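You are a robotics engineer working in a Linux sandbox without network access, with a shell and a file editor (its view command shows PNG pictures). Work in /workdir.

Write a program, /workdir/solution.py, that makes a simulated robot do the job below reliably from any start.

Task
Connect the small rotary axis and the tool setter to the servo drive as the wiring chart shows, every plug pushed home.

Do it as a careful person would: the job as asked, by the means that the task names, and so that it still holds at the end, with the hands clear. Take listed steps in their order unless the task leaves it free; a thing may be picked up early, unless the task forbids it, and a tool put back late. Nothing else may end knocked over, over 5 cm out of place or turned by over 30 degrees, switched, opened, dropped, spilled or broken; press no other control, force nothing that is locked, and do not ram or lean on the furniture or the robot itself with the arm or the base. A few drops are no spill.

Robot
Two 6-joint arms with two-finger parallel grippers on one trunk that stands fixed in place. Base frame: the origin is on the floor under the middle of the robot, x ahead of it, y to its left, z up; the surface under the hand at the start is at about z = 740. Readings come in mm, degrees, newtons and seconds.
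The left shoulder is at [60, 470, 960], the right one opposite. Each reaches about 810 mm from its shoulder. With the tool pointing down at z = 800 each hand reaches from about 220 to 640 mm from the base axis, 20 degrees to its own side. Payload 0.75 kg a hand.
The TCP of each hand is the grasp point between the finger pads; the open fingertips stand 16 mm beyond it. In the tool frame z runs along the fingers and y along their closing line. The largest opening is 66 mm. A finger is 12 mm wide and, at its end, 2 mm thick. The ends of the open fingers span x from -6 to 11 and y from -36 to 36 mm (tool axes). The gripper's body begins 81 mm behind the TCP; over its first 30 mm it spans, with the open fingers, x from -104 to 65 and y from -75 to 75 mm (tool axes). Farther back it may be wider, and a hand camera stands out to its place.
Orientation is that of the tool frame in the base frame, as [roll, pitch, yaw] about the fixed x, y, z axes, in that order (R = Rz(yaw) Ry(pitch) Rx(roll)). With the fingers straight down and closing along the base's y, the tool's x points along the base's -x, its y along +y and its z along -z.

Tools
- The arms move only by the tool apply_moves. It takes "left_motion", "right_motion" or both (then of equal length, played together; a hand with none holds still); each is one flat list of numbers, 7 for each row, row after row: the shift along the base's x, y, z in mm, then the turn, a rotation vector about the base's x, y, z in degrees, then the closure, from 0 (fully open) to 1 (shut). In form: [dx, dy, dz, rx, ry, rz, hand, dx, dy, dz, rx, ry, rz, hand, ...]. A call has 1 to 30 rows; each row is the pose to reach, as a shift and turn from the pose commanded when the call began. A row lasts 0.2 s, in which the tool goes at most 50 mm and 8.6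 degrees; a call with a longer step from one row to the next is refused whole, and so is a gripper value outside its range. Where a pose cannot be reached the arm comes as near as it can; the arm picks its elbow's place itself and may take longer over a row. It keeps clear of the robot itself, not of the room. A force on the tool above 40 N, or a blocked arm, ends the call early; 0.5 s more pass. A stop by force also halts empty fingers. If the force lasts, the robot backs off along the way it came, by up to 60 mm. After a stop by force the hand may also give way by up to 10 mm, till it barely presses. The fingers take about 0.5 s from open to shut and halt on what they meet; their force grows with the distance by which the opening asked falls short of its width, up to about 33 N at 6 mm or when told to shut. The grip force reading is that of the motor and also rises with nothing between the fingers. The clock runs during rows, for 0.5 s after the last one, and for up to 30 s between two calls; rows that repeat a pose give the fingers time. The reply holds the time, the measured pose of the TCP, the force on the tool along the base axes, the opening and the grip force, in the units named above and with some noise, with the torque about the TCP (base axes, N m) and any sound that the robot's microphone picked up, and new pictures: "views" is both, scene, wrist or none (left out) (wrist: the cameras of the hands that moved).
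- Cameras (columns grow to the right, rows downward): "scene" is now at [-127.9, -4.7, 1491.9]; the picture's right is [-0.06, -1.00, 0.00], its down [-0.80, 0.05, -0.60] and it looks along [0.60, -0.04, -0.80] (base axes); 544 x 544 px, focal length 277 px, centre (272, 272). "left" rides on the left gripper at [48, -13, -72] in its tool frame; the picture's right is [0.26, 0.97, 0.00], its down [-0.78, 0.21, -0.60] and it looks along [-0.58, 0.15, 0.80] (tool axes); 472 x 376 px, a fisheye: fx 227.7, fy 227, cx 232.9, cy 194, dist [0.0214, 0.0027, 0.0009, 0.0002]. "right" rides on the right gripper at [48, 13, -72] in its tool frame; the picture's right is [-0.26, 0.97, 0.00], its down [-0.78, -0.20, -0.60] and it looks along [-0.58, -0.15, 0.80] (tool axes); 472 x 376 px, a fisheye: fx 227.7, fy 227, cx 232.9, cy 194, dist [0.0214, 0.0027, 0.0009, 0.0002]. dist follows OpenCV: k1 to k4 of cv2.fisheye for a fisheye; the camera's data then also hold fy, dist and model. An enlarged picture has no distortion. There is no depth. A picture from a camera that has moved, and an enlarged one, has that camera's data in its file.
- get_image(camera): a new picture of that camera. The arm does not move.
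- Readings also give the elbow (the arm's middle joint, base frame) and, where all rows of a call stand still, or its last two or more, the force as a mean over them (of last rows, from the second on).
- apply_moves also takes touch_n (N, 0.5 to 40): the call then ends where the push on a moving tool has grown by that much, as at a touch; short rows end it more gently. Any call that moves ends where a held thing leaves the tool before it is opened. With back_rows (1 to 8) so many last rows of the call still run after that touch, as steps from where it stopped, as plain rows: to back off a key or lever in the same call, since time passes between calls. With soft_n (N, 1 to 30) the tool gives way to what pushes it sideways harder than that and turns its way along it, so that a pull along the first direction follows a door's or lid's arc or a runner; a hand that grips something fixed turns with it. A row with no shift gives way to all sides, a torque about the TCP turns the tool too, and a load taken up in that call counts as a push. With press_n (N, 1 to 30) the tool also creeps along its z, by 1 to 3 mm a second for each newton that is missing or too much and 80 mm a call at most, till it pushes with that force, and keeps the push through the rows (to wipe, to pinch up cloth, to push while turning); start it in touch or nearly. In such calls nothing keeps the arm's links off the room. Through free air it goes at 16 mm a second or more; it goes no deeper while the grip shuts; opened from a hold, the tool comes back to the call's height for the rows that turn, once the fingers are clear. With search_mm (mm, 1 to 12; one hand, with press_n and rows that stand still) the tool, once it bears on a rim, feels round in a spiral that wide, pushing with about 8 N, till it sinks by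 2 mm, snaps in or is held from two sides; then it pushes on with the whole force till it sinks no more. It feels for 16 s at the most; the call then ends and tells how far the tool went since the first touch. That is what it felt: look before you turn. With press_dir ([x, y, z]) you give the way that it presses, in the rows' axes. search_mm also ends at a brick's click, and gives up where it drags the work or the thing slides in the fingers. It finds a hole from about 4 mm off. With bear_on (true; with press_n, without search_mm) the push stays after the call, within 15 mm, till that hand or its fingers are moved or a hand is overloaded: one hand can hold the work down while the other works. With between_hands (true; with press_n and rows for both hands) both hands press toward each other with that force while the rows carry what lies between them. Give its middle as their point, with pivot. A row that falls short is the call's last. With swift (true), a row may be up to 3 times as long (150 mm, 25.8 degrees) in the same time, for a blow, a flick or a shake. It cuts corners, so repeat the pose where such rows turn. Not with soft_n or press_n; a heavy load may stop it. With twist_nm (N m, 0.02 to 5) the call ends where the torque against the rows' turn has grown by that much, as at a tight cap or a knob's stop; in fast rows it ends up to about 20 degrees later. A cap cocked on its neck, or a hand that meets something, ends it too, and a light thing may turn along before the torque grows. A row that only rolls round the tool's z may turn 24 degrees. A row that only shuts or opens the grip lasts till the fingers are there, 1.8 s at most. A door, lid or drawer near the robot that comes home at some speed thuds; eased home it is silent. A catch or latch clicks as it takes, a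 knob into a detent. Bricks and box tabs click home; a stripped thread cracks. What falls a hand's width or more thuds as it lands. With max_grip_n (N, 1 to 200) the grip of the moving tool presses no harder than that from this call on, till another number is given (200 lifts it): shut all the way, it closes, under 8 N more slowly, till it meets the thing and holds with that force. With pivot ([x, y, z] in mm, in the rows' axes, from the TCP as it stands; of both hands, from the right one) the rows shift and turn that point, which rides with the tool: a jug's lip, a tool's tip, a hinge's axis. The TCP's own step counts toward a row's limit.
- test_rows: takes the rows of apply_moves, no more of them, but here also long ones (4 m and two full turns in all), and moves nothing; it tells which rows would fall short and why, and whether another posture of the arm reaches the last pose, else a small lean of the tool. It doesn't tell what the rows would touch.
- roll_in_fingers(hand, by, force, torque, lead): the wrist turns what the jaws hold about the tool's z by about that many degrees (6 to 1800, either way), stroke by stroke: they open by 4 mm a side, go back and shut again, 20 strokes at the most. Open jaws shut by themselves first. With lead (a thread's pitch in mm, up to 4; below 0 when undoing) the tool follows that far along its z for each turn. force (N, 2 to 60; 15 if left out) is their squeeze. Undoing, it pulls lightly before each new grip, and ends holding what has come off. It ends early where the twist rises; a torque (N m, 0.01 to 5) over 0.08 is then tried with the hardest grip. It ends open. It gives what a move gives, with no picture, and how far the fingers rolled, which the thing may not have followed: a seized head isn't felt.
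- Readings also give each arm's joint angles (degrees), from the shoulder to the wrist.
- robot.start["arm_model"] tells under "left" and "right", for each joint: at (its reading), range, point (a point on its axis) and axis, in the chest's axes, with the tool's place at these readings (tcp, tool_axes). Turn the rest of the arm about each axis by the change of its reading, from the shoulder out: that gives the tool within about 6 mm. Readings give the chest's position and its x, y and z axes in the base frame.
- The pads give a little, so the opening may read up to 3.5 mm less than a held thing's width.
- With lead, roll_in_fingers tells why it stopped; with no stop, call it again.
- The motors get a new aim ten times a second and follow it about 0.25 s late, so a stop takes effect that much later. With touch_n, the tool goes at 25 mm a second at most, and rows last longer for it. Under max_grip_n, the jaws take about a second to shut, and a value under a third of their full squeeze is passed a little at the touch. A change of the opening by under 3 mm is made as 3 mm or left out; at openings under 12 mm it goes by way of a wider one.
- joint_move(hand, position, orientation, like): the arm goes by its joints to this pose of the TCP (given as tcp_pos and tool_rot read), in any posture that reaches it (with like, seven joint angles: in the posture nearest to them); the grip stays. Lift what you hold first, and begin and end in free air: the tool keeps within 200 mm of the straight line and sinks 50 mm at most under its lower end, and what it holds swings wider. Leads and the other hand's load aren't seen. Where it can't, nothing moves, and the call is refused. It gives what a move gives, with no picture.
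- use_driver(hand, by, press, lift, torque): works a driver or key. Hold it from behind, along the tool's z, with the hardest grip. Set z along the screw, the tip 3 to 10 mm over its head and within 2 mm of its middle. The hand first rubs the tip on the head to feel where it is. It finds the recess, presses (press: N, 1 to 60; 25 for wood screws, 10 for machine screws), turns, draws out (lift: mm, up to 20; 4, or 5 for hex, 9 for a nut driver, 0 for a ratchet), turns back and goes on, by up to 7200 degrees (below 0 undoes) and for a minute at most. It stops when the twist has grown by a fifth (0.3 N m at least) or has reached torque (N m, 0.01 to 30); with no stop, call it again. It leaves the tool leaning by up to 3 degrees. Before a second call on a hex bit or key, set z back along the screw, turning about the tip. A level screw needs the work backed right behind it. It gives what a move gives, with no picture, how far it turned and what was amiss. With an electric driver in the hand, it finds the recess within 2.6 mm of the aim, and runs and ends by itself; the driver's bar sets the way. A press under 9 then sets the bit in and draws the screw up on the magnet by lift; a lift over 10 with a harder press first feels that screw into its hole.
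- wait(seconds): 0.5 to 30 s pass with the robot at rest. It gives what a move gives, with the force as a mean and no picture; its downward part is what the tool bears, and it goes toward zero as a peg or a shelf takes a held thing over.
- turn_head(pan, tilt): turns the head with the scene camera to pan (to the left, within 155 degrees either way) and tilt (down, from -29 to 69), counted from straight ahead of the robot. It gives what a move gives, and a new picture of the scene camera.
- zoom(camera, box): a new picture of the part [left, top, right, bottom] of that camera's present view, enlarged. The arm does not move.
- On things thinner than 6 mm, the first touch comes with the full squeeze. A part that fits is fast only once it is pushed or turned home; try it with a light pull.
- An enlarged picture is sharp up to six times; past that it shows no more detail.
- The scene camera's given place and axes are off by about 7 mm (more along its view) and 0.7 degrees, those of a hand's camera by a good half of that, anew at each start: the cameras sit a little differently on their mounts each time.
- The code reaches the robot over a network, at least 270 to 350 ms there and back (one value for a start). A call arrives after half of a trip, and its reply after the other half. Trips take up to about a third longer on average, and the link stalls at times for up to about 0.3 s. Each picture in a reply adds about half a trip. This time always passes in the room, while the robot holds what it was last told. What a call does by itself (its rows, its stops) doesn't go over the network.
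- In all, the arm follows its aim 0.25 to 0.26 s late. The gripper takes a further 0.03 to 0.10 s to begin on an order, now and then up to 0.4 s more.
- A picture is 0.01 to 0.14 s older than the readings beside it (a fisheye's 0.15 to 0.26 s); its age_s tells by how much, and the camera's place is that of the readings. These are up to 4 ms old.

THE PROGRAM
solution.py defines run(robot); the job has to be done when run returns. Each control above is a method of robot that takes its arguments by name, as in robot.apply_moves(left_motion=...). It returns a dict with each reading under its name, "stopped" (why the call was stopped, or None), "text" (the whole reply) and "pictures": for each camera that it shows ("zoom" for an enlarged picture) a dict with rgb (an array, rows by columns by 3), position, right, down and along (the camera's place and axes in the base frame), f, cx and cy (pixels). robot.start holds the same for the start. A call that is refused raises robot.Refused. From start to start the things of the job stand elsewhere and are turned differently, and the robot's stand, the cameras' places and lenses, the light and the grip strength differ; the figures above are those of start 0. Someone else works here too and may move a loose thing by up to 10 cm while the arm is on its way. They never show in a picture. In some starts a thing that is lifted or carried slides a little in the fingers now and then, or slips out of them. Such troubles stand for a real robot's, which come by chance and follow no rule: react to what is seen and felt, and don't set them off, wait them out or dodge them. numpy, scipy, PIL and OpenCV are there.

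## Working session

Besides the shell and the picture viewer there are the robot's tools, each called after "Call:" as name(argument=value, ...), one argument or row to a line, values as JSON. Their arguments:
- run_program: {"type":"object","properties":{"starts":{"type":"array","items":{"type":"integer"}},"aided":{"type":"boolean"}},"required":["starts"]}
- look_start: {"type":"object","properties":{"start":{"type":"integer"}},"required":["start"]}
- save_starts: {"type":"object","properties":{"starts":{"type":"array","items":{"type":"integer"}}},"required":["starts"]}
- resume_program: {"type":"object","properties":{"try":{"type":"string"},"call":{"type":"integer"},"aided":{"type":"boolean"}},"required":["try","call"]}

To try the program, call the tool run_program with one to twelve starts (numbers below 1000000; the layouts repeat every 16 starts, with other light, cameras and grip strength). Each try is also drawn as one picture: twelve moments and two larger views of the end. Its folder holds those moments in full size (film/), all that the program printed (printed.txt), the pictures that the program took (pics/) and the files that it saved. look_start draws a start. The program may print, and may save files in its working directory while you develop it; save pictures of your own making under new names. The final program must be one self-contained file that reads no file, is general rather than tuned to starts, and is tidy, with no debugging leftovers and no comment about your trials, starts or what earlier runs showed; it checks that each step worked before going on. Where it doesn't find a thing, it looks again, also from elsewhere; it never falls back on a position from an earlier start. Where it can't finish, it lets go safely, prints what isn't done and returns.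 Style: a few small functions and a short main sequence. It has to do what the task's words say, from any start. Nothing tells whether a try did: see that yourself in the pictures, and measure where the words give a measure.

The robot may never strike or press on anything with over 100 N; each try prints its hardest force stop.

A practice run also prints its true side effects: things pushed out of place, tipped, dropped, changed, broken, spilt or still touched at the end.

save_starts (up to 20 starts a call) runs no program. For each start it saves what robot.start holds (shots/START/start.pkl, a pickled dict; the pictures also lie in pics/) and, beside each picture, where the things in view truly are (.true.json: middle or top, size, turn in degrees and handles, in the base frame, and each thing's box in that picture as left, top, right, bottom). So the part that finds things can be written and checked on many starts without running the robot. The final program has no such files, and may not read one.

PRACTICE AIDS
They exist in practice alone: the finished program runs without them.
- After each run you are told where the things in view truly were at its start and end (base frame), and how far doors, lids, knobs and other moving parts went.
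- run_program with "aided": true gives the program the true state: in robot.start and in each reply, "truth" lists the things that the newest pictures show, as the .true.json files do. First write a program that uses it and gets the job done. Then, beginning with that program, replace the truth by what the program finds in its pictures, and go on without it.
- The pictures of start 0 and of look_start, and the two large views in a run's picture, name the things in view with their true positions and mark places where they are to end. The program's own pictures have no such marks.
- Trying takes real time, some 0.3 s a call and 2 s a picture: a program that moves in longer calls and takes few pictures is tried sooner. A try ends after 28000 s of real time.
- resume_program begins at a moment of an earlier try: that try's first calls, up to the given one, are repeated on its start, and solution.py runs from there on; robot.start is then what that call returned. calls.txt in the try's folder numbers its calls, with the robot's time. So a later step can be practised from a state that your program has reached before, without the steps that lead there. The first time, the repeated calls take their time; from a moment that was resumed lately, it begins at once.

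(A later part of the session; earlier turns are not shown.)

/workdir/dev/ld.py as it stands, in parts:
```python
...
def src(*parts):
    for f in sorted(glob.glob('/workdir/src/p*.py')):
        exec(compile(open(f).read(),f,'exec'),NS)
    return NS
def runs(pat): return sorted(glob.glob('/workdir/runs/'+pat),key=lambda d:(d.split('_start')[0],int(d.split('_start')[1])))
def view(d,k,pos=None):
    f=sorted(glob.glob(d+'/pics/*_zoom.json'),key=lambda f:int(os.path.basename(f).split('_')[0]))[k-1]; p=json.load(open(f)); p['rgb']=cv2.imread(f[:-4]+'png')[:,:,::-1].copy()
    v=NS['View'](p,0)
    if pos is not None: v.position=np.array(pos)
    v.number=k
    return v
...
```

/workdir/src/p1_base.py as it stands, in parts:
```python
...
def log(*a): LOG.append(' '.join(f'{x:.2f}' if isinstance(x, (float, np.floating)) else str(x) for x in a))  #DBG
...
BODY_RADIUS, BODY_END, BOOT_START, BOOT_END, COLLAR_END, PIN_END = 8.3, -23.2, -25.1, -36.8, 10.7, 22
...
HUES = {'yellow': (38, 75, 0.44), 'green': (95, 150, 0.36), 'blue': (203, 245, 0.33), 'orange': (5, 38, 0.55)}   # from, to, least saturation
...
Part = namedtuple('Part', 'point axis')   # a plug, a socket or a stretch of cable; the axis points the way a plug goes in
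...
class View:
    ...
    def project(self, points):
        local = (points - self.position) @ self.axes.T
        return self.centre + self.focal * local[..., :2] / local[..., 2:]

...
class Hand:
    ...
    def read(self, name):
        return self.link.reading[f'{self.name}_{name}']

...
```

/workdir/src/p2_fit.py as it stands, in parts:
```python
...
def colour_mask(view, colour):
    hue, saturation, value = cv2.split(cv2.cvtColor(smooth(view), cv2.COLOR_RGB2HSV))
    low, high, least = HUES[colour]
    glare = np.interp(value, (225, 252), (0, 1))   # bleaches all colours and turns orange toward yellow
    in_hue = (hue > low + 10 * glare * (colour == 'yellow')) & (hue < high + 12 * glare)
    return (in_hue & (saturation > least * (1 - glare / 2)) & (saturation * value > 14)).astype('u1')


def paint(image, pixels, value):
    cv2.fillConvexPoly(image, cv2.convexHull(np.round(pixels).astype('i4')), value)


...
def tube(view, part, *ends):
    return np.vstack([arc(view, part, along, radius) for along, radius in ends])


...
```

```bash
cd /workdir; cat dev/sum.sh; cat dev/multi.py | head -60; cat dev/ends.py; cat dev/t28.py; cat dev/t22.py; cat dev/ld.py; cat dev/ed.py
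```

```text
#!/bin/bash
# summary of a run's log
for d in "$@"; do echo "== $d"; grep 'PLUG\|TOW\|JOINT\|SETBACK\|CHECK\|CRASH\|PUSH\|INSPECT\|  miss \[\|gripped\|  held' /workdir/runs/$d/log.txt | awk '/^  miss/{printf " m%s", substr($0,8); next} /gripped/{printf " G%s", substr($0,11,16); next} /^  held/{printf " h(%d,%d,%.0f r%d)", $2,$3,$5,$7; next} /^PUSH/{printf "\n   PUSH %s %s %s st%s", $2,$3,$5,$7; next} /^INSPECT/{printf " home=%s %s", $4,$5; next} {printf "\n%s", $0}' | tr -s ' ' | cut -c1-230; echo; done
import sys; sys.path.insert(0,'/workdir/dev')
from ld import *; globals().update(src())
size=int(sys.argv[1]); ims=[]
for spec in sys.argv[2:]:
    r,ns=spec.split(':'); d=runs(r.replace('_','_start'))[0]; K=pickle.load(open(d+'/out.pkl','rb'))
    for n in map(int,ns.split(',')):
        cs=[]; txt=f'{r} #{n}'; v=None
        for name,k,pos,*a in K:
            if k!=n: continue
            v=view(d,k,pos)
            if name=='plug': cs+=plug_outline(v,Part(*a[3])); txt+=f' p{a[4]:.2f}'
            if name=='ring': cs+=ring_outline(v,Part(*a[2])); txt+=f' r{a[3]:.2f}'
        ims.append(draw(v or view(d,n),cs,size,txt))
sheet(ims,min(len(ims),1900//size))
import sys; sys.path.insert(0,'/workdir/dev')
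from ld import *; globals().update(src())
# top-down mosaics of the table from the three scene views; args: size, run:round ...
def mosaic(V,S0,w):
    xs=np.linspace(S0[0]+40,S0[0]-290,int(w*330/800)); ys=np.linspace(S0[1]+260,S0[1]-540,w)
    G=np.stack([*np.meshgrid(xs,ys,indexing='ij'),np.full((len(xs),w),748.)],-1)
    ims=[sample(v.rgb,v.project(G)) for v in V]; d=[abs(v.project(G)[...,0]-len(v.rgb)/2) for v in V]
    return np.ascontiguousarray(np.take_along_axis(np.array(ims),np.argmin(d,0)[None,...,None],0)[0][...,::-1])
w=int(sys.argv[1]); out=[]
for spec in sys.argv[2:]:
    r,ns=spec.split(':'); d=runs(r.replace('_','_start'))[0]
    V=[k[1] for k in kept(d,'table') if k[1].position[2]>1300]; S0=[k[-1] for k in kept(d,'panel')][0][0]
    R=[V[i:i+3] for i in range(0,len(V),3)]
    for n in (range(len(R)) if ns=='all' else map(int,ns.split(','))):
        im=mosaic(R[n],S0,w); cv2.putText(im,f'{r} {n}',(4,im.shape[0]-6),0,0.6,(0,0,255),2); out.append(im)
sheet(out,min(len(out),1900//w))
import sys,time; sys.path.insert(0,'/workdir/dev')
from t22 import *
from multiprocessing import Pool
w=630
def topdown(V,S0):
    xs=np.linspace(S0[0]+40,S0[0]-290,int(w*330/800)); ys=np.linspace(S0[1]+260,S0[1]-540,w)
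    G=np.stack([*np.meshgrid(xs,ys,indexing='ij'),np.full((len(xs),w),745.)],-1)
    ims=[sample(v.rgb,v.project(G)) for v in V]; d=[abs(v.project(G)[...,0]-len(v.rgb)/2) for v in V]
    return np.ascontiguousarray(np.take_along_axis(np.array(ims),np.argmin(d,0)[None,...,None],0)[0][...,::-1])
def one(spec):
    r,n=spec.split(':'); d=runs(r.replace('_','_start'))[0]; hands,S=world(d)
    K=[x for x in pickle.load(open(d+'/out.pkl','rb')) if x[0]=='table' and x[2][2]>1300][3*int(n):3*int(n)+3]
    V=[view(d,k,pos) for _,k,pos in K]; look_over_sockets(V,S); t0=time.time(); T=read_table(V,S); t1=time.time()
    im=topdown(V,S[0].point); px=lambda p:(int((S[0].point[1]+260-p[1])*w/800),int((S[0].point[0]+40-p[0])*w/800))
    leads=open_leads(S); lead=next_lead(S,T); txt=f'{spec} first {lead[0].colour}'; any_tow=False
    for ld in leads:
        if ld[0] is not lead[0] and not S[0].filled: continue
        for s,l in zip(ld,ends_of(ld,T)):
            c,g=plan_grasp(l,s,S,T); txt+=f' | {l.colour[0]}{s.hand.name[0]} {l.score:.2f} c{c:.1f} t{g.tilt} r{g.roll}'
            if c>4.5:
                p,cab=plan_pinch(l,S,T,hands); way,turn=plan_tow(l,s.hand,p,cab,S,T); any_tow=True
                txt+=f' TOW {p.hand.name[0]} t{p.tilt} r{p.roll} {way[:2]} {turn[2]} ({NS["LOG"][-2][13:]},{NS["LOG"][-1][11:]})'
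                cv2.arrowedLine(im,px(cab.point),px(cab.point+way),(0,0,255),2); R=turn_between(AHEAD,level_axis(turn[2]))
                q=cab.point+way+R@(l.plug.point-cab.point); cv2.line(im,px(q),px(q-30*R@l.plug.axis),(255,255,255),3)
    cv2.putText(im,spec,(4,im.shape[0]-6),0,0.6,(0,0,255),2)
    return txt+f' time {t1-t0:.1f} {time.time()-t1:.1f}',im if any_tow else None
if __name__=='__main__':
    R=Pool(2).map(one,sys.argv[1:])
    for t,_ in R: print(t)
    ims=[im for _,im in R if im is not None]; sheet(ims,min(3,len(ims)))
import sys,time; sys.path.insert(0,'/workdir/dev')
from ld import *; globals().update(src())
from types import SimpleNamespace as SN
start=pickle.load(open('shots/0/start.pkl','rb'))
def world(d):
    link=Link(SN(start=start)); hands=[Hand(link,n) for n in ('left','right')]
    rows=[k[-1] for k in kept(d,'panel')]; cols=iter('yellow green blue orange blue orange green'.split())
    offs=[l for l in open(d+'/log.txt') if l.startswith('offset')]
    for h,l in zip(hands,offs): h.offset=np.array(l.split('[')[1].split(']')[0].split(),float)
    return hands,[Socket(p,unit(np.cross(row[0]-row[-1],UP)),h,next(cols)) for h,row in zip(hands,rows) for p in row]
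if __name__=='__main__':
  for d in runs('02[56]*'):
    hands,S=world(d); s=S[3]
    print(d[-2:],s.point[:2],hands[0].offset,end='  ')
    for tilt in (13,20,28,35):
        c,roll=plan_insertion(s,S,tilt); g=Grasp(s.hand,-9,tilt,roll); p,a=g.pose(s.seat)
        print(f't{tilt}: {c:.1f} r{roll} arm {arm_strain(s.hand,p,a):.1f} reach {length(p-s.hand.offset-200*a[:,2]-s.hand.shoulder):.0f}',end=' | ')
    print()
import sys,glob,json,pickle,cv2,numpy as np,os
sys.path.insert(0,'/workdir')
NS={}
def src(*parts):
    for f in sorted(glob.glob('/workdir/src/p*.py')):
        exec(compile(open(f).read(),f,'exec'),NS)
    return NS
def runs(pat): return sorted(glob.glob('/workdir/runs/'+pat),key=lambda d:(d.split('_start')[0],int(d.split('_start')[1])))
def view(d,k,pos=None):
    f=sorted(glob.glob(d+'/pics/*_zoom.json'),key=lambda f:int(os.path.basename(f).split('_')[0]))[k-1]; p=json.load(open(f)); p['rgb']=cv2.imread(f[:-4]+'png')[:,:,::-1].copy()
    v=NS['View'](p,0)
    if pos is not None: v.position=np.array(pos)
    v.number=k
    return v
def kept(d,*names):
    for name,k,pos,*a in pickle.load(open(d+'/out.pkl','rb')):
        if not names or name in names: yield (name,view(d,k,pos),*a)
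def draw(v,cs=(),size=400,text=''):
    k=size/len(v.rgb); im=cv2.resize((255*(v.rgb[:,:,::-1]/255)**0.8).astype('u1'),None,fx=k,fy=k,interpolation=cv2.INTER_AREA if k<1 else cv2.INTER_CUBIC)
    for c in cs:
        for q in (v.project(c) if np.shape(c)[-1]==3 else c): cv2.circle(im,tuple(((np.array(q)+.5)*k-.5).round().astype(int)),1,(0,0,255),-1)
    cv2.putText(im,text,(4,16),0,0.55,(0,0,255),2); return im
def sheet(ims,cols,name='a'):
    ims=list(ims)
    while len(ims)%cols: ims.append(np.zeros_like(ims[0]))
    cv2.imwrite(f'/workdir/dev/{name}.png',np.vstack([np.hstack(ims[i:i+cols]) for i in range(0,len(ims),cols)]))
def sub(f,a,b,n=1):
    f='/workdir/src/'+f if '/' not in f else f
    s=open(f).read(); assert s.count(a)>=1,(f,a); assert n!=1 or s.count(a)==1,(f,a,s.count(a)); open(f,'w').write(s.replace(a,b))
def cut(f,a,b,new):
    f='/workdir/src/'+f if '/' not in f else f
    s=open(f).read(); i=s.index(a); j=s.index(b,i) if b else len(s); open(f,'w').write(s[:i]+new+s[j:])
P1,P2,P3,P4,P5='p1_base.py p2_fit.py p3_survey.py p4_plan.py p5_act.py'.split()
```

```bash
cd /workdir; dev/sum.sh 027_start45 | cut -c1-220
```

```text
== 027_start45

PLUG yellow [401.1 61.7 748.3] left along -9 tilt 13 roll 18 m[-0.2 -2.2 -1.6] G[ 4.3 0.3 12.7] h(-8,3,14 r0) h(-8,3,14 r0)
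 PUSH yellow left False st25
SETBACK the yellow plug has moved too far in the fingers
PLUG yellow [327.7 182.8 748.3] left along -5 tilt 25 roll 0 m[ 2.2 -0.3 -3.7] m[ 0.7 0.4 -3.3] G[2.1 0.4 6. ] [- h(-3,24,6 r0) h(-3,24,6 r0)
 PUSH yellow left True st20 home=True 11.25
PLUG orange [ 376.1 -146.9 748.3] right along -9 tilt 25 roll 12 m[ 0.1 -0.6 0.6] G[ 4.7 -1.4 11.4]
PLUG orange [343.2 329. 748.3] left along -9 tilt 25 roll 0 m[ 0.3 2.3 -0.4] G[3.5 0.9 8.9] [- h(-11,25,11 r0) h(-8,24,8 r-10) h(-12,25,11 r0)
 PUSH orange right True st6 home=True 11.75 h(-7,24,8 r-10)
 PUSH orange left True st0 home=True 10.75
PLUG blue [ 337.4 -235. 748.3] right along -9 tilt 25 roll 0 m[ 0.6 -0.5 -0.2] G[ 3.3 -1.2 8.5]
PLUG blue [324.6 242.9 748.3] left along -9 tilt 25 roll 0 m[ 0.8 0.6 -0.3] G[3.4 0.8 8.7] [- h(-8,23,9 r0) h(-9,25,8 r0) h(-8,23,9 r0)
 PUSH blue right True st6 home=True 11.50 h(-7,24,9 r0)
SETBACK a plug was not carried all the way: stopped in row 7 (left hand): the force on the tool passed its limit at 40 N (the readings are from after the stop); the commanded pose is now the measured one
CHECK yellow left home=False None
TOW blue [338.4 164.1 748.3] left at [290.4 151.4 742. ] 37.46 tilt 0 roll 0 by [-50 -32 0] 0.00
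PLUG blue [281. 155. 748.3] left along -9 tilt 25 roll 0 m[ 1.7 2.6 -0.6] G[3.4 1. 8.7] [- h(-6,25,8 r0) h(-6,25,8 r0)
 PUSH blue left False st18 home=True 11.50
PLUG yellow [415.8 166.2 748.3] left along -9 tilt 25 roll 0 m[ 1.6 1.3 -0.8] G[3.3 0.8 8.5] [- h(-7,24,8 r0) h(-7,23,8 r0)
 PUSH yellow left True st0 home=True 11.75
PLUG green [ 305.4 -162.8 748.3] right along -9 tilt 25 roll 0 m[ 0.6 -0.7 0.1] G[ 3.4 -1.7 8.8]
PLUG green [305. 327.5 748.3] left along -9 tilt 25 roll 0 m[ 1.6 1. -0.7] G[3.4 1. 8.7] [- h(-9,25,8 r0) h(-7,23,7 r0) h(-10,25,9 r0)
 PUSH green right True st0 home=True 11.50 h(-7,23,8 r0)
 PUSH green left True st0 home=True 10.00
```

```bash
cd /workdir; grep -n 'PLUG blue \[324' -A60 runs/027_start45/log.txt | cut -c1-200 | head -100; python3 dev/multi.py 470 027_45:132,133,134,135,136,137,138,139
```

```text
465:PLUG blue [324.6 242.9 748.3] left along -9 tilt 25 roll 0
466-    l t: 420.6 by [   5.5 -232.1 -211.8] [ 23.6 -16.3 100.3] p [286.4 237.6 867.4] F [-1.9  2.7 -0.1] gap 29.10 0.10
467-    l t: 422.0 by [ 18.3  -4.1 -60. ] [-1.2 -0.5  0.2] p [302.2 233.4 809.2] F [-1.2  2.8  0.7] gap 29.10 0.00
468-  fit_plug #132 blue [323.1 249.2 745.3] 99.00 -0.31 score 0.87 share 0.74 
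469-    l t: 424.0 by [ 10.5   6.4 -24.8] [-0.4 -0.3 -3.3] p [314.7 233.9 785.3] F [-1.4  0.4  0.7] gap 29.10 0.00
470-  fit_plug #133 blue [322.7 249.2 745.2] 98.96 -0.38 score 0.86 share 0.71 
471-    l t: 426.0 by [  9.5   5.9 -10.9] [0.5 0.4 0.1] p [321.3 243.5 772.4] F [-3.4  2.   1.4] gap 29.10 0.00
472-    l t: 426.9 by [ 2.9 -3.7 -6. ] [-0.7 -0.4  0.1] p [324.5 240.8 766. ] F [-2.5  2.8  0.6] gap 29.10 0.00
473-    l t: 429.3 by [ -0.3  -1.  -23.6] [0.1 0.  0.2] p [324.8 239.6 755.8] F [-1.6  0.3  3. ] gap 29.10 0.00 stopped in row 8 (left hand): the force on the tool changed by as much as was asked; the
474-  fit_plug #134 blue [322.8 248.  746.5] 98.93 -0.90 score 0.78 share 0.68 
475-  miss [ 0.8  0.6 -0.3]
476-    l t: 431.4 by [0. 0. 0.] [0. 0. 0.] p [324.7 239.7 756. ] F [-1.7  0.3 -0.1] gap 20.20 0.00
477-    l t: 436.1 by [0. 0. 0.] [0. 0. 0.] p [324.7 239.6 756.3] F [-0.6  0.4 -0.4] gap 15.70 33.20
478-  fit_plug #135 blue [322.4 247.9 746.8] 99.74 -1.24 score 0.56 share 0.61 
479-  gripped [3.4 0.8 8.7] [-90.1   0.7  43.4] 15.70
480-    r t: 438.9 by [-14.4   0.   95. ] [0. 0. 0.] p [ 319.6 -229.5  839.8] F [ 0.8  0.6 -2.8] gap 15.40 32.90
481-    l t: 438.9 by [-10.1   0.   95. ] [0. 0. 0.] p [315.4 242.8 837.9] F [ 3.  -0.7 -5.1] gap 15.70 32.60
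482-  fit_plug #136 blue [ 318.  -238.6  831.1] -88.59 3.86 score 0.88 share 0.76 
483-  held -8.16 23.44 depth 8.69 roll 0 gap 15.40 32.90
484-  fit_plug #137 blue [312.4 252.6 828.9] 99.83 0.64 score 0.73 share 0.63 
485-  held -9.48 25.07 depth 8.50 roll 0 gap 15.70 32.60
486-    r t: 444.7 by [ -4.5 121.5  -4.5] [ 3.7  2.4 88.7] p [ 317.1 -108.   831.9] F [ 1.2  2.6 -1.9] gap 15.40 32.80
487-    l t: 444.7 by [ -2.5 -63.7  -2.8] [ -1.1  -0.2 -99.2] p [326.8 199.2 829.6] F [ 22.3  10.8 -13.1] gap 16.00 32.50
488-  fit_plug #138 blue [ 325.8 -109.8  821.4] -0.42 -3.37 score 0.75 share 0.74 
489-  held -8.94 23.78 depth 9.33 roll 0 gap 15.40 32.80
490-    r t: 446.7 by [12.2 -0.4  4.1] [ 0.8 -3.4  0.2] p [ 327.2 -107.   835.5] F [ 1.   2.3 -0.8] gap 15.40 33.10
491-    r t: 447.9 by [ 20.1  -1.3 -25.5] [ 0.1 -0.5 -0.5] p [ 346.9 -109.6  825.4] F [-1.8 -2.5  0.3] gap 15.40 32.80
492-    r t: 449.1 by [ 14.4   1.3 -26.4] [-1.4  0.7 -0.1] p [ 361.7 -107.5  799.1] F [-2.  -2.8  1.2] gap 15.40 32.30
493-  fit_plug #139 blue [ 371.9 -108.6  789.4] -0.22 0.21 score 0.84 share 0.70 
494-  fit_ring #139 [ 439.5 -108.9  784.1] [ 0.9 -0.7] score 0.89 share 0.91
495-  tip-ring [-45.7   0.8   4.9] angle [-1.2  0.9]
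496-    r t: 451.2 by [ 8.8 -1.6 -4.4] [-0.   0.9  1.2] p [ 370.2 -109.1  794.9] F [-1.4 -0.9  0.6] gap 15.40 33.20
497-  fit_plug #140 blue [ 380.1 -110.2  784.8] 0.74 -0.56 score 0.85 share 0.72 
498-  fit_ring #140 [ 439.  -108.9  783.3] [ 1.1 -0.2] score 0.89 share 0.94
499-  tip-ring [-36.9  -0.4   1.1] angle [-0.4 -0.3]
500-    r t: 453.4 by [ 8.8  0.2 -1.3] [ 0.  -0.3  0.4] p [ 378.6 -108.6  793. ] F [-1.3 -1.6  1.4] gap 15.40 32.90
501-  fit_plug #141 blue [ 389.  -109.5  783.3] 0.86 -0.46 score 0.86 share 0.73 
502-  fit_ring #141 [ 438.9 -109.   783.7] [0.9 0. ] score 0.86 share 0.86
503-  tip-ring [-27.9   0.2  -0.6] angle [-0.  -0.5]
504-    r t: 455.6 by [ 7.8 -0.2  0.3] [ 0.  -0.5  0. ] p [ 387.8 -107.7  793.1] F [-1.7 -1.   0.7] gap 15.40 33.20
505-  fit_plug #142 blue [ 397.9 -108.6  783.6] 1.22 -0.10 score 0.87 share 0.74 
506-  fit_ring #142 [ 438.9 -109.2  783.5] [0.9 0. ] score 0.74 share 0.79
507-  tip-ring [-19.    1.3   0.1] angle [ 0.3 -0.1]
508-    r t: 457.7 by [ 7.  -1.1 -0.2] [ 0.  -0.1 -0.3] p [ 393.6 -108.3  792.9] F [-2.2 -3.6  0.4] gap 15.40 32.80
509-  fit_plug #143 blue [ 404.1 -109.2  783.4] 1.24 -0.01 score 0.88 share 0.72 
510-  fit_ring #143 [ 438.9 -109.4  783.6] [0.9 0. ] score 0.64 share 0.67
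511-  tip-ring [-12.7   0.8  -0.2] angle [ 0.4 -0. ]
512-    r t: 459.8 by [ 7.7 -0.8  0.2] [0. 0. 0.] p [ 402.2 -109.3  793.5] F [-1.  -2.3  1.1] gap 15.40 33.20
513-  final miss [-0.9  0.2 -0.4]
514-    r t: 472.1 by [0. 0. 0.] [0. 0. 0.] p [ 415.8 -108.9  793.2] F [ 3.8  1.9 -5.2] gap 15.40 33.00 the right tool went since the first touch: [6.5, -0.6, 0.0] stopped in row 1 (right hand): it sa
515-  fit_plug #144 blue [ 425.  -110.2  783.6] 2.09 -0.56 score 0.86 share 0.63 
516-  push 0 pin [ 8.1  0.  -0.3] e [ 0.6 -0.3] lever 30.81
517-    r t: 474.0 by [ 2.  -0.5  0.3] [0. 0. 0.] p [ 415.9 -108.9  793.2] F [ 0.2  0.  -2.6] gap 15.40 32.90
518-  fit_plug #145 blue [ 425.  -110.2  783.6] 2.06 -0.65 score 0.87 share 0.61 
519-  push 1 pin [ 8.1  0.  -0.3] e [ 0.6 -0.4] lever 30.71
520-    r t: 476.0 by [ 2.  -0.5  0.2] [0. 0. 0.] p [ 415.9 -108.8  793.2] F [-2.9 -2.  -0.8] gap 15.40 32.90
521-  fit_plug #146 blue [ 425.3 -110.   783.4] 2.13 -0.67 score 0.87 share 0.61 
522-  push 2 pin [ 8.5  0.2 -0.5] e [ 0.7 -0.4] lever 31.11
523-    r t: 477.9 by [ 2.  -0.5  0.2] [0. 0. 0.] p [ 416.  -108.8  793.2] F [-5.8 -2.8  0.1] gap 15.40 32.60
524-  fit_plug #147 blue [ 425.3 -110.1  783.4] 2.15 -0.77 score 0.87 share 0.62 
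525-  push 3 pin [ 8.4  0.1 -0.5] e [ 0.7 -0.4] lever 30.95
```

View /workdir/dev/a.png

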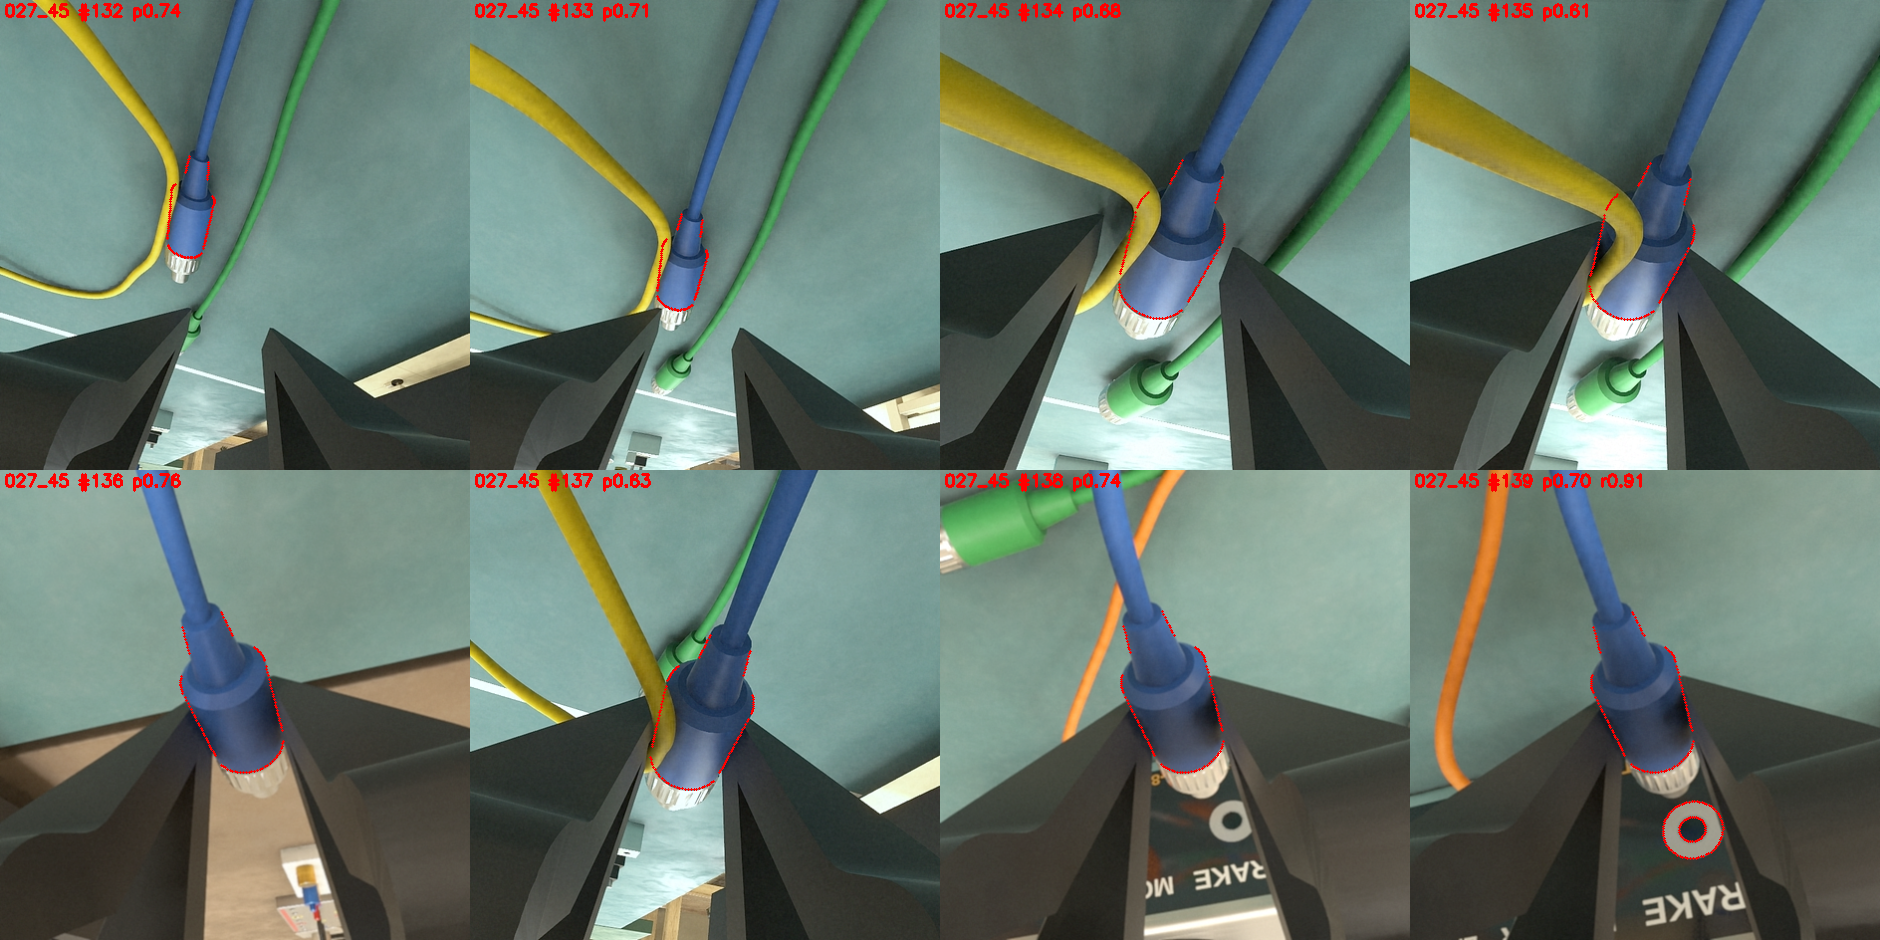

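```bash
cd /workdir; cat > dev/t30.py <<'E'
import sys; sys.path.insert(0,'/workdir/dev')
from ld import *; globals().update(src())
import re
from multiprocessing import Pool
def one(d):
    L=open(d+'/log.txt').read().split('\n'); ns=[]
    for i,l in enumerate(L):
        if l.startswith('  gripped') and 'fit_plug' in L[i-1]: ns.append(int(L[i-1].split('#')[1].split()[0]))
    out=[]
    for name,k,pos,*a in pickle.load(open(d+'/out.pkl','rb')):
        if name=='plug' and k in ns:
            v=view(d,k,pos); plug=Part(*a[3]); cover=np.zeros(v.rgb.shape[:2],'u1')
            paint(cover,v.project(tube(v,plug,(BODY_END,BODY_RADIUS-0.7),(0,BODY_RADIUS-0.7))),1)
            sh={c:colour_mask(v,c)[cover>0].mean() for c in HUES if c!=a[0]}
            c=max(sh,key=sh.get); out.append((sh[c],d.split('/')[-1].replace('start',''),k,a[0],c))
    return out
if __name__=='__main__':
    R=sorted(sum(Pool(2).map(one,runs('02[3-7]*')),[]),reverse=True); print(len(R))
    for r in R[:16]: print(f'{r[0]:.3f}',*r[1:])
E
python3 dev/t30.py
```

```text
multiprocessing.pool.RemoteTraceback: 
"""
Traceback (most recent call last):
  File "/workdir/dev/t30.py", line 6, in one
    L=open(d+'/log.txt').read().split('\n'); ns=[]
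      ~~~~^^^^^^^^^^^^^^
FileNotFoundError: [Errno 2] No such file or directory: '/workdir/runs/023_start17/log.txt'
"""

The above exception was the direct cause of the following exception:

Traceback (most recent call last):
  File "/workdir/dev/t30.py", line 18, in <module>
    R=sorted(sum(Pool(2).map(one,runs('02[3-7]*')),[]),reverse=True); print(len(R))
                 ~~~~~~~~~~~^^^^^^^^^^^^^^^^^^^^^^
FileNotFoundError: [Errno 2] No such file or directory: '/workdir/runs/023_start17/log.txt'
```

```bash
cd /workdir; grep -A17 '^TOW' runs/027_start39/log.txt | grep -v 'fit_\|  loose\|  sockets\|rank' | cut -c1-175 | head -110
```

```text
TOW green [475.8 132.  748.3] right at [473.4  11.6 742. ] 101.68 tilt 15 roll -24 by [-150 -128    0] -50.00
    r t: 114.1 by [ 140.1  475.2 -203.7] [ -5.9 -32.1 103.1] p [424.3   4.2 863.4] F [-2.6 -3.9  0.2] gap 20.00 0.00
    r t: 115.4 by [ 19.6   3.9 -53.3] [ 0.2 -0.9 -0. ] p [439.5   7.9 809.9] F [-3.3 -4.3  0.4] gap 20.00 0.00
  cable #30 [471.5  11.3 742. ] 99.09
    r t: 117.0 by [ 12.3   0.2 -19.8] [ 0.3 -0.5 -2.7] p [451.6   8.7 790.2] F [-3.3 -4.4  0.8] gap 20.00 0.10
  cable #31 [472.   11.3 742. ] 96.23
    r t: 118.5 by [  4.5  -1.4 -11.8] [ 0.   0.3 -0.4] p [456.9   6.8 778. ] F [-4.2 -4.4  0.9] gap 20.00 0.10
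    r t: 119.7 by [ 2.5  1.  -6.9] [0.3 0.  0. ] p [459.1   8.  771.4] F [-3.1 -3.5  1.2] gap 20.00 0.00
    r t: 122.4 by [  9.9   1.3 -22.3] [0.2 0.  0.1] p [468.1  10.7 757.3] F [0.9 1.8 1.5] gap 20.00 0.00 stopped in row 9 (right hand): the force on the tool changed by as muc
    r t: 123.8 by [0. 0. 0.] [0. 0. 0.] p [467.9   9.8 756.8] F [ 0.1 -0.1  0.5] gap 10.70 0.00
    r t: 125.1 by [0. 0. 0.] [0. 0. 0.] p [467.8   9.8 756.8] F [0.  0.1 0.7] gap 0.00 26.10
SETBACK the right hand did not get a grip
    r t: 126.4 by [0. 0. 0.] [0. 0. 0.] p [471.6  10.4 762.7] F [1.6 0.  4.9] gap 28.40 0.10
    r t: 128.1 by [-20.   -0.1 100. ] [0. 0. 0.] p [448.3   8.2 835.1] F [-0.2  0.5 -1.6] gap 29.00 0.00
    r t: 132.1 by [-168.3 -478.1  224.8] [   5.3   30.1 -100.5] p [ 284.  -461.1 1090.1] F [ 0.   0.4 -1.1] gap 29.00 0.10
--
TOW green [476.8 127.6 748.3] right at [463.1  35.8 742. ] 91.21 tilt 15 roll -30 by [-125 -128    0] -25.00
    r t: 142.4 by [ 128.5  494.4 -219.6] [ -9.9 -32.3  93. ] p [410.9  26.8 872. ] F [-2.  -4.2  0.7] gap 20.00 0.00
    r t: 144.0 by [ 19.6   6.5 -61.5] [-0.4 -1.4  0. ] p [425.6  34.4 808.9] F [-2.2 -3.6  1.7] gap 20.00 0.00
  cable #35 [463.2  35.8 742. ] 86.75
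    r t: 145.6 by [ 14.9  -0.3 -18.4] [-0.  -0.2 -5.3] p [440.5  35.8 790.5] F [-2.6 -4.9  1.2] gap 20.00 0.10
  cable #36 [463.2  35.8 742. ] 87.67
    r t: 147.2 by [  1.9  -1.3 -12.7] [-0.4  0.3 -0.3] p [443.5  33.8 776.7] F [-2.5 -4.8  0.1] gap 20.00 0.10
    r t: 148.3 by [ 2.9  0.5 -5.8] [0.3 0.1 0.5] p [446.6  34.1 771.4] F [-3.3 -3.6  0.7] gap 20.00 0.00
    r t: 151.2 by [ 11.8  -0.5 -21.3] [ 0.1 -0.1  0.2] p [455.9  35.7 759.1] F [1.8 4.1 4.9] gap 19.70 0.00 stopped in row 9 (right hand): the force on the tool changed by as 
    r t: 152.4 by [0. 0. 0.] [0. 0. 0.] p [454.6  36.1 758.6] F [ 0.1  1.3 -0.5] gap 10.70 0.20
    r t: 153.7 by [0. 0. 0.] [0. 0. 0.] p [454.6  36.  758.5] F [ 1.1  2.3 -0.2] gap 0.00 25.60
SETBACK the right hand did not get a grip
    r t: 154.9 by [0. 0. 0.] [0. 0. 0.] p [458.1  35.4 761.4] F [2.2 1.7 2.2] gap 28.40 0.00
    r t: 156.6 by [-20.   -0.1 100. ] [0. 0. 0.] p [436.7  35.2 842.8] F [ 4.1  4.7 -0.8] gap 29.00 0.10
    r t: 160.5 by [-156.7 -505.1  217.1] [ 12.9  34.  -88.2] p [ 283.  -464.8 1083.1] F [ 0.6  0.  -0.9] gap 29.00 0.10
--
TOW green [478.3 129.7 748.3] right at [478.8 -18.1 742. ] 101.48 tilt 15 roll -24 by [-150 -160    0] -25.00
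    r t: 171.3 by [ 148.2  443.3 -213. ] [ -3.3 -29.9 103.3] p [427.  -27.5 870.9] F [-2.7 -2.5  0.2] gap 20.00 0.00
    r t: 172.8 by [ 22.2   6.  -60.8] [-0.1 -1.9 -0. ] p [446.2 -20.2 810.5] F [-2.3 -3.3  0.8] gap 20.00 0.10
  cable #40 [476.4 -18.6 742. ] 101.99
    r t: 174.8 by [ 10.7  -1.9 -20.4] [-0.2 -0.3 -0.1] p [457.6 -22.  789.8] F [-2.4 -3.6  1.1] gap 20.00 0.00
  cable #41 [476.7 -18.5 742. ] 102.01
    r t: 176.5 by [  3.6  -1.7 -11.4] [-0.1  0.4 -0.1] p [459.9 -23.6 779.1] F [-3.3 -2.7  0.5] gap 20.00 0.00
    r t: 177.6 by [ 4.5  0.6 -8. ] [0.2 0.1 0.1] p [464.9 -22.9 771.4] F [-3.1 -2.7  0.1] gap 20.00 0.10
    r t: 180.6 by [  9.    1.9 -22.3] [0.1 0.2 0.1] p [475.  -18.4 757. ] F [0.4 0.4 2.8] gap 20.00 0.00 stopped in row 9 (right hand): the force on the tool changed by as muc
    r t: 181.9 by [0. 0. 0.] [0. 0. 0.] p [474.9 -18.7 756.8] F [ 2.5  1.7 -0.5] gap 11.00 0.00
    r t: 183.1 by [0. 0. 0.] [0. 0. 0.] p [474.4 -18.7 756.2] F [ 1.3  2.1 -0.1] gap 2.30 32.70
    r t: 185.0 by [-22.5   0.   35. ] [0. 0. 0.] p [452.2 -20.9 777.2] F [ 3.5  3.3 -2. ] gap 0.00 25.50
    r t: 186.2 by [ -22.5 -128.     0. ] [0. 0. 0.] p [451.8 -20.9 777.2] F [ 0.3  0.4 -0.3] gap 0.00 26.20 stopped in row 1 (right hand): the held thing left the tool; the co
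    r t: 191.8 by [-105.  -32.    0.] [ -0.  -0. -25.] p [348.8 -55.3 769.4] F [ 2.   2.9 -2.4] gap 0.00 25.70
    r t: 194.5 by [ -0.  -0. -40.] [0. 0. 0.] p [351.1 -50.2 755.9] F [-2.9 -3.5  9. ] gap 0.00 25.50
    r t: 196.8 by [0. 0. 0.] [0. 0. 0.] p [358.4 -52.1 760.4] F [ 4.3 -1.4  3.8] gap 28.10 0.00
    r t: 198.5 by [  0.   0. 100.] [0. 0. 0.] p [347.5 -57.7 825.4] F [ 0.4  0.2 -1.8] gap 29.00 0.10
    r t: 201.8 by [ -67.5 -412.2  234.5] [ 11.3  27.2 -78.7] p [ 284.3 -457.5 1077.2] F [ 0.3  0.  -1.6] gap 29.00 0.10
--
TOW green [478.9 127.3 748.3] right at [473.8 -20.6 742. ] 94.02 tilt 15 roll -24 by [-150 -128    0] -25.00
    r t: 212.5 by [ 141.6  434.5 -207.1] [ -6.2 -28.8  95.7] p [421.7 -33.  871.7] F [-3.  -3.  -0.6] gap 20.00 0.00
    r t: 213.9 by [ 22.2  10.  -61.6] [-0.2 -1.4 -0.1] p [441.5 -21.1 809.1] F [-2.1 -3.1  0.5] gap 20.00 0.10
  cable #45 [474.1 -20.6 742. ] 96.23
    r t: 215.5 by [ 12.8  -2.2 -19. ] [ 0.1 -0.4  1.4] p [454.7 -24.1 790. ] F [-2.6 -3.2  1.1] gap 20.00 0.10
  cable #46 [471.9 -20.8 742. ] 95.15
    r t: 217.2 by [  1.2  -0.1 -11.6] [0.1 0.2 0.5] p [456.2 -22.5 779.7] F [-3.7 -3.5  0.3] gap 20.00 0.10
    r t: 218.2 by [ 3.  -1.4 -8.6] [-0.3  0.3 -0.2] p [458.  -24.5 770.1] F [-2.7 -3.1  1.9] gap 20.00 0.20
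    r t: 221.2 by [ 10.9   1.7 -21. ] [-0.  -0.  -0.2] p [470.1 -19.4 757.2] F [0.  0.1 4.2] gap 20.00 0.30 stopped in row 8 (right hand): the force on the tool changed by as 
    r t: 222.4 by [0. 0. 0.] [0. 0. 0.] p [469.8 -20.  757. ] F [-1.2 -1.3 -0.5] gap 11.00 0.10
    r t: 223.7 by [0. 0. 0.] [0. 0. 0.] p [469.5 -19.8 757. ] F [-0.3  0.   0.2] gap 0.00 25.60
SETBACK the right hand did not get a grip
    r t: 225.0 by [0. 0. 0.] [0. 0. 0.] p [472.2 -19.7 759. ] F [3.  1.3 2.5] gap 28.70 0.00
    r t: 226.7 by [-20.   -0.1 100. ] [0. 0. 0.] p [451.9 -19.8 840.7] F [ 2.5  2.6 -1.2] gap 29.00 0.00
    r t: 230.5 by [-171.9 -450.1  219.2] [  5.4  30.5 -96.9] p [ 285.4 -463.  1081.6] F [ 0.5 -0.1 -1.8] gap 29.00 0.10
--
TOW green [479.2 127.1 748.3] left at [474.   33.9 742. ] -90.00 tilt 15 roll 24 by [-125 -128    0] -25.00
    l t: 240.9 by [ 145.3 -432.5 -212.5] [  8.7 -31.6 -91.6] p [423.6  43.2 866.1] F [-1.8  3.2  0.1] gap 20.30 0.00
    l t: 242.3 by [ 20.4  -7.3 -56. ] [-0.5 -0.9 -0.5] p [440.8  32.9 810.1] F [-2.3  2.9  0.7] gap 20.30 0.10
  cable #50 [473.   33.9 742. ] -90.00
    l t: 244.0 by [ 12.2   3.  -20. ] [-0.3 -0.   0.9] p [451.7  35.9 789.9] F [-1.9  3.   1.1] gap 20.30 0.00
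  cable #51 [473.   33.9 742. ] -90.00
    l t: 245.5 by [  5.2  -0.  -11.6] [0.1 0.2 0. ] p [457.4  36.2 778.1] F [-2.6  2.4  1.3] gap 20.30 0.20
    l t: 246.6 by [ 2.7 -0.3 -7.1] [ 0. -0. -0.] p [460.3  35.3 770.7] F [-3.2  1.6  0.3] gap 20.30 0.20
    l t: 249.2 by [  9.6   0.6 -21.6] [ 0.1 -0.1  0.1] p [469.6  32.7 759.8] F [-1.4  1.   1.8] gap 20.30 0.00 stopped in row 8 (left hand): the force on the tool changed by a
    l t: 250.4 by [0. 0. 0.] [0. 0. 0.] p [469.5  32.7 759.9] F [-0.9  0.3  0.1] gap 11.30 0.10
    l t: 251.5 by [0. 0. 0.] [0. 0. 0.] p [469.2  32.6 759.4] F [ 1.1 -1.5 -1.1] gap 2.30 33.20
    l t: 253.7 by [-18.8   0.   35. ] [0. 0. 0.] p [451.3  36.3 781.8] F [-1.5  1.5 -0.3] gap 0.00 23.80 stopped in row 4 (left hand): the held thing left the tool; the comman
    l t: 258.8 by [ -18.8 -102.4    0. ] [0. 0. 0.] p [435.3 -65.7 786.8] F [-3.3  4.6  1.1] gap 0.00 24.00
    l t: 263.5 by [-87.5 -25.6   0. ] [ -0.  -0. -25.] p [346.3 -86.1 763. ] F [ 1.6 -4.9 -2.3] gap 0.00 24.30
    l t: 266.6 by [ -0.  -0. -40.] [0. 0. 0.] p [348.5 -92.9 755.2] F [-1.1  3.1  3.9] gap 0.00 24.30 stopped in row 9 (left hand): the force on the tool changed by as much as
    l t: 267.8 by [0. 0. 0.] [0. 0. 0.] p [354.5 -94.7 761.5] F [ 2.9 -1.8  3.2] gap 28.40 0.00
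    l t: 269.5 by [  0.   0. 100.] [0. 0. 0.] p [349.1 -91.3 834.9] F [ 0.2  0.4 -1.5] gap 29.00 0.10
    l t: 274.0 by [-69.1 561.4 225. ] [ -0.1  32.3 115.7] p [ 283.7  460.3 1088.1] F [ 0.8  0.5 -1.6] gap 29.00 0.00
--
TOW green [477.6 130.5 748.3] left at [469.5  10.5 742. ] -82.84 tilt 30 roll 24 by [-125 -128    0] 0.00
    l t: 284.8 by [ 137.4 -443.8 -219.1] [ -3.7 -38.9 -86.4] p [416.4  25.7 868.6] F [-2.4  1.8  0. ] gap 20.00 0.10
    l t: 286.4 by [ 22.7  -9.2 -59.6] [ 0.2 -1.2 -0.3] p [438.   14.3 808.9] F [-1.4  2.9  1.3] gap 20.00 0.00
  cable #55 [468.8  10.4 742. ] -80.68
    l t: 288.1 by [ 10.3   1.8 -19.9] [0.1 0.1 2.7] p [447.5  16.8 789.2] F [-2.5  2.8  2.2] gap 20.00 0.00
  cable #56 [468.1  10.3 742. ] -81.18
    l t: 289.8 by [  4.1  -2.  -11.9] [0.  0.3 0.1] p [453.2  13.8 777.4] F [-1.7  3.2  0.8] gap 20.00 0.00
    l t: 290.9 by [ 1.6  1.5 -7.4] [-0.1 -0.  -0.2] p [454.5  15.8 769.2] F [-2.9  2.4  1.4] gap 20.00 0.00
    l t: 293.2 by [  9.9   1.1 -21.2] [-0.2 -0.3 -0.3] p [460.7  13.  760.8] F [0.3 1.4 3.6] gap 20.00 0.00 stopped in row 7 (left hand): the force on the tool changed by as m
    l t: 294.5 by [0. 0. 0.] [0. 0. 0.] p [460.6  13.2 760.8] F [ 0.6 -1.3 -0.2] gap 11.00 0.00
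    l t: 295.8 by [0. 0. 0.] [0. 0. 0.] p [459.   12.5 760.3] F [ 1.7 -2.3 -0.5] gap 0.00 25.80
SETBACK the left hand did not get a grip
    l t: 297.1 by [0. 0. 0.] [0. 0. 0.] p [462.2  14.  762.9] F [ 2.1 -1.5  1.6] gap 29.00 0.20
    l t: 298.7 by [-20.   -0.1 100. ] [0. 0. 0.] p [442.3  14.4 848.7] F [ 2.  -3.7 -0.6] gap 29.00 0.00
    l t: 302.6 by [-162.3  455.7  211.2] [ 1.4 40.9 84.4] p [ 281.9  464.3 1078.2] F [ 0.5 -0.9 -2. ] gap 29.00 0.10
--
TOW green [477.8 131.6 748.3] right at [474.2 -43.6 742. ] 75.74 tilt 15 roll -18 by [-125 -160    0] 0.00
    r t: 364.6 by [ 144.   424.1 -195.4] [ -4.5 -27.6  77.7] p [425.7 -47.7 870.3] F [-2.4 -4.3  0.9] gap 20.30 0.10
    r t: 366.1 by [ 20.6   4.  -60.8] [-0.5 -0.8 -0.2] p [442.  -43.1 810.1] F [-3.1 -3.6  0.8] gap 20.30 0.00
  cable #71 [474.6 -43.7 742. ] 83.36
    r t: 367.6 by [ 14.8  -1.4 -20.6] [ 0.2 -0.   6.8] p [457.1 -47.  789.3] F [-3.2 -4.6  0.6] gap 20.30 0.00
  cable #72 [474.3 -43.7 742. ] 84.03
    r t: 369.3 by [  5.3   3.1 -10.8] [-0.1  0.1  0.3] p [462.6 -43.9 778.3] F [-3.5 -3.5  1.4] gap 20.30 0.00
    r t: 370.3 by [ 2.2 -0.2 -7.4] [-0.1 -0.2 -0.3] p [464.9 -42.7 771.4] F [-2.7 -3.   0.5] gap 20.30 0.00
```

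```bash
cd /workdir; sed -i "s/L=open(d+'\/log.txt')/if not os.path.exists(d+'\/log.txt'): return []\n    L=open(d+'\/log.txt')/" dev/t30.py; python3 dev/t30.py; grep -h '^offset' -A3 runs/027_start39/log.txt | head -12 | cut -c1-150; python3 dev/ends.py 620 027_39:0,1,2 027_32:1,2 027_47:1
```

```text
175
0.430 025_26 44 blue yellow
0.269 027_45 135 blue yellow
0.189 026_44 17 yellow orange
0.176 026_36 28 yellow blue
0.172 026_39 138 green yellow
0.148 026_41 26 yellow orange
0.141 025_24 17 yellow orange
0.132 027_47 51 yellow orange
0.115 026_34 53 yellow orange
0.106 026_34 97 yellow orange
0.051 026_45 37 orange yellow
0.042 026_43 84 green yellow
0.022 026_32 17 yellow orange
0.015 027_32 85 blue orange
0.015 027_32 17 yellow orange
0.009 025_19 39 blue yellow
offset left [ 7.2 -8.9 -2.3] [[511.8  76.9 786. ]
 [512.   22.3 786. ]
 [512.4 -32.2 786. ]
 [512.5 -86.6 786. ]]
--
offset right [  5.7 -24.5  -5.5] [[ 513.4 -223.4  786. ]
 [ 513.5 -278.2  786. ]
 [ 514.  -333.2  786. ]]
    r t: 36.7 by [-188.1 -168.   154.8] [ 0.9 40.3 -0.6] p [ 286.7 -466.5 1069.5] F [ 0.7  0.4 -2.1] gap 66.10 0.00
```

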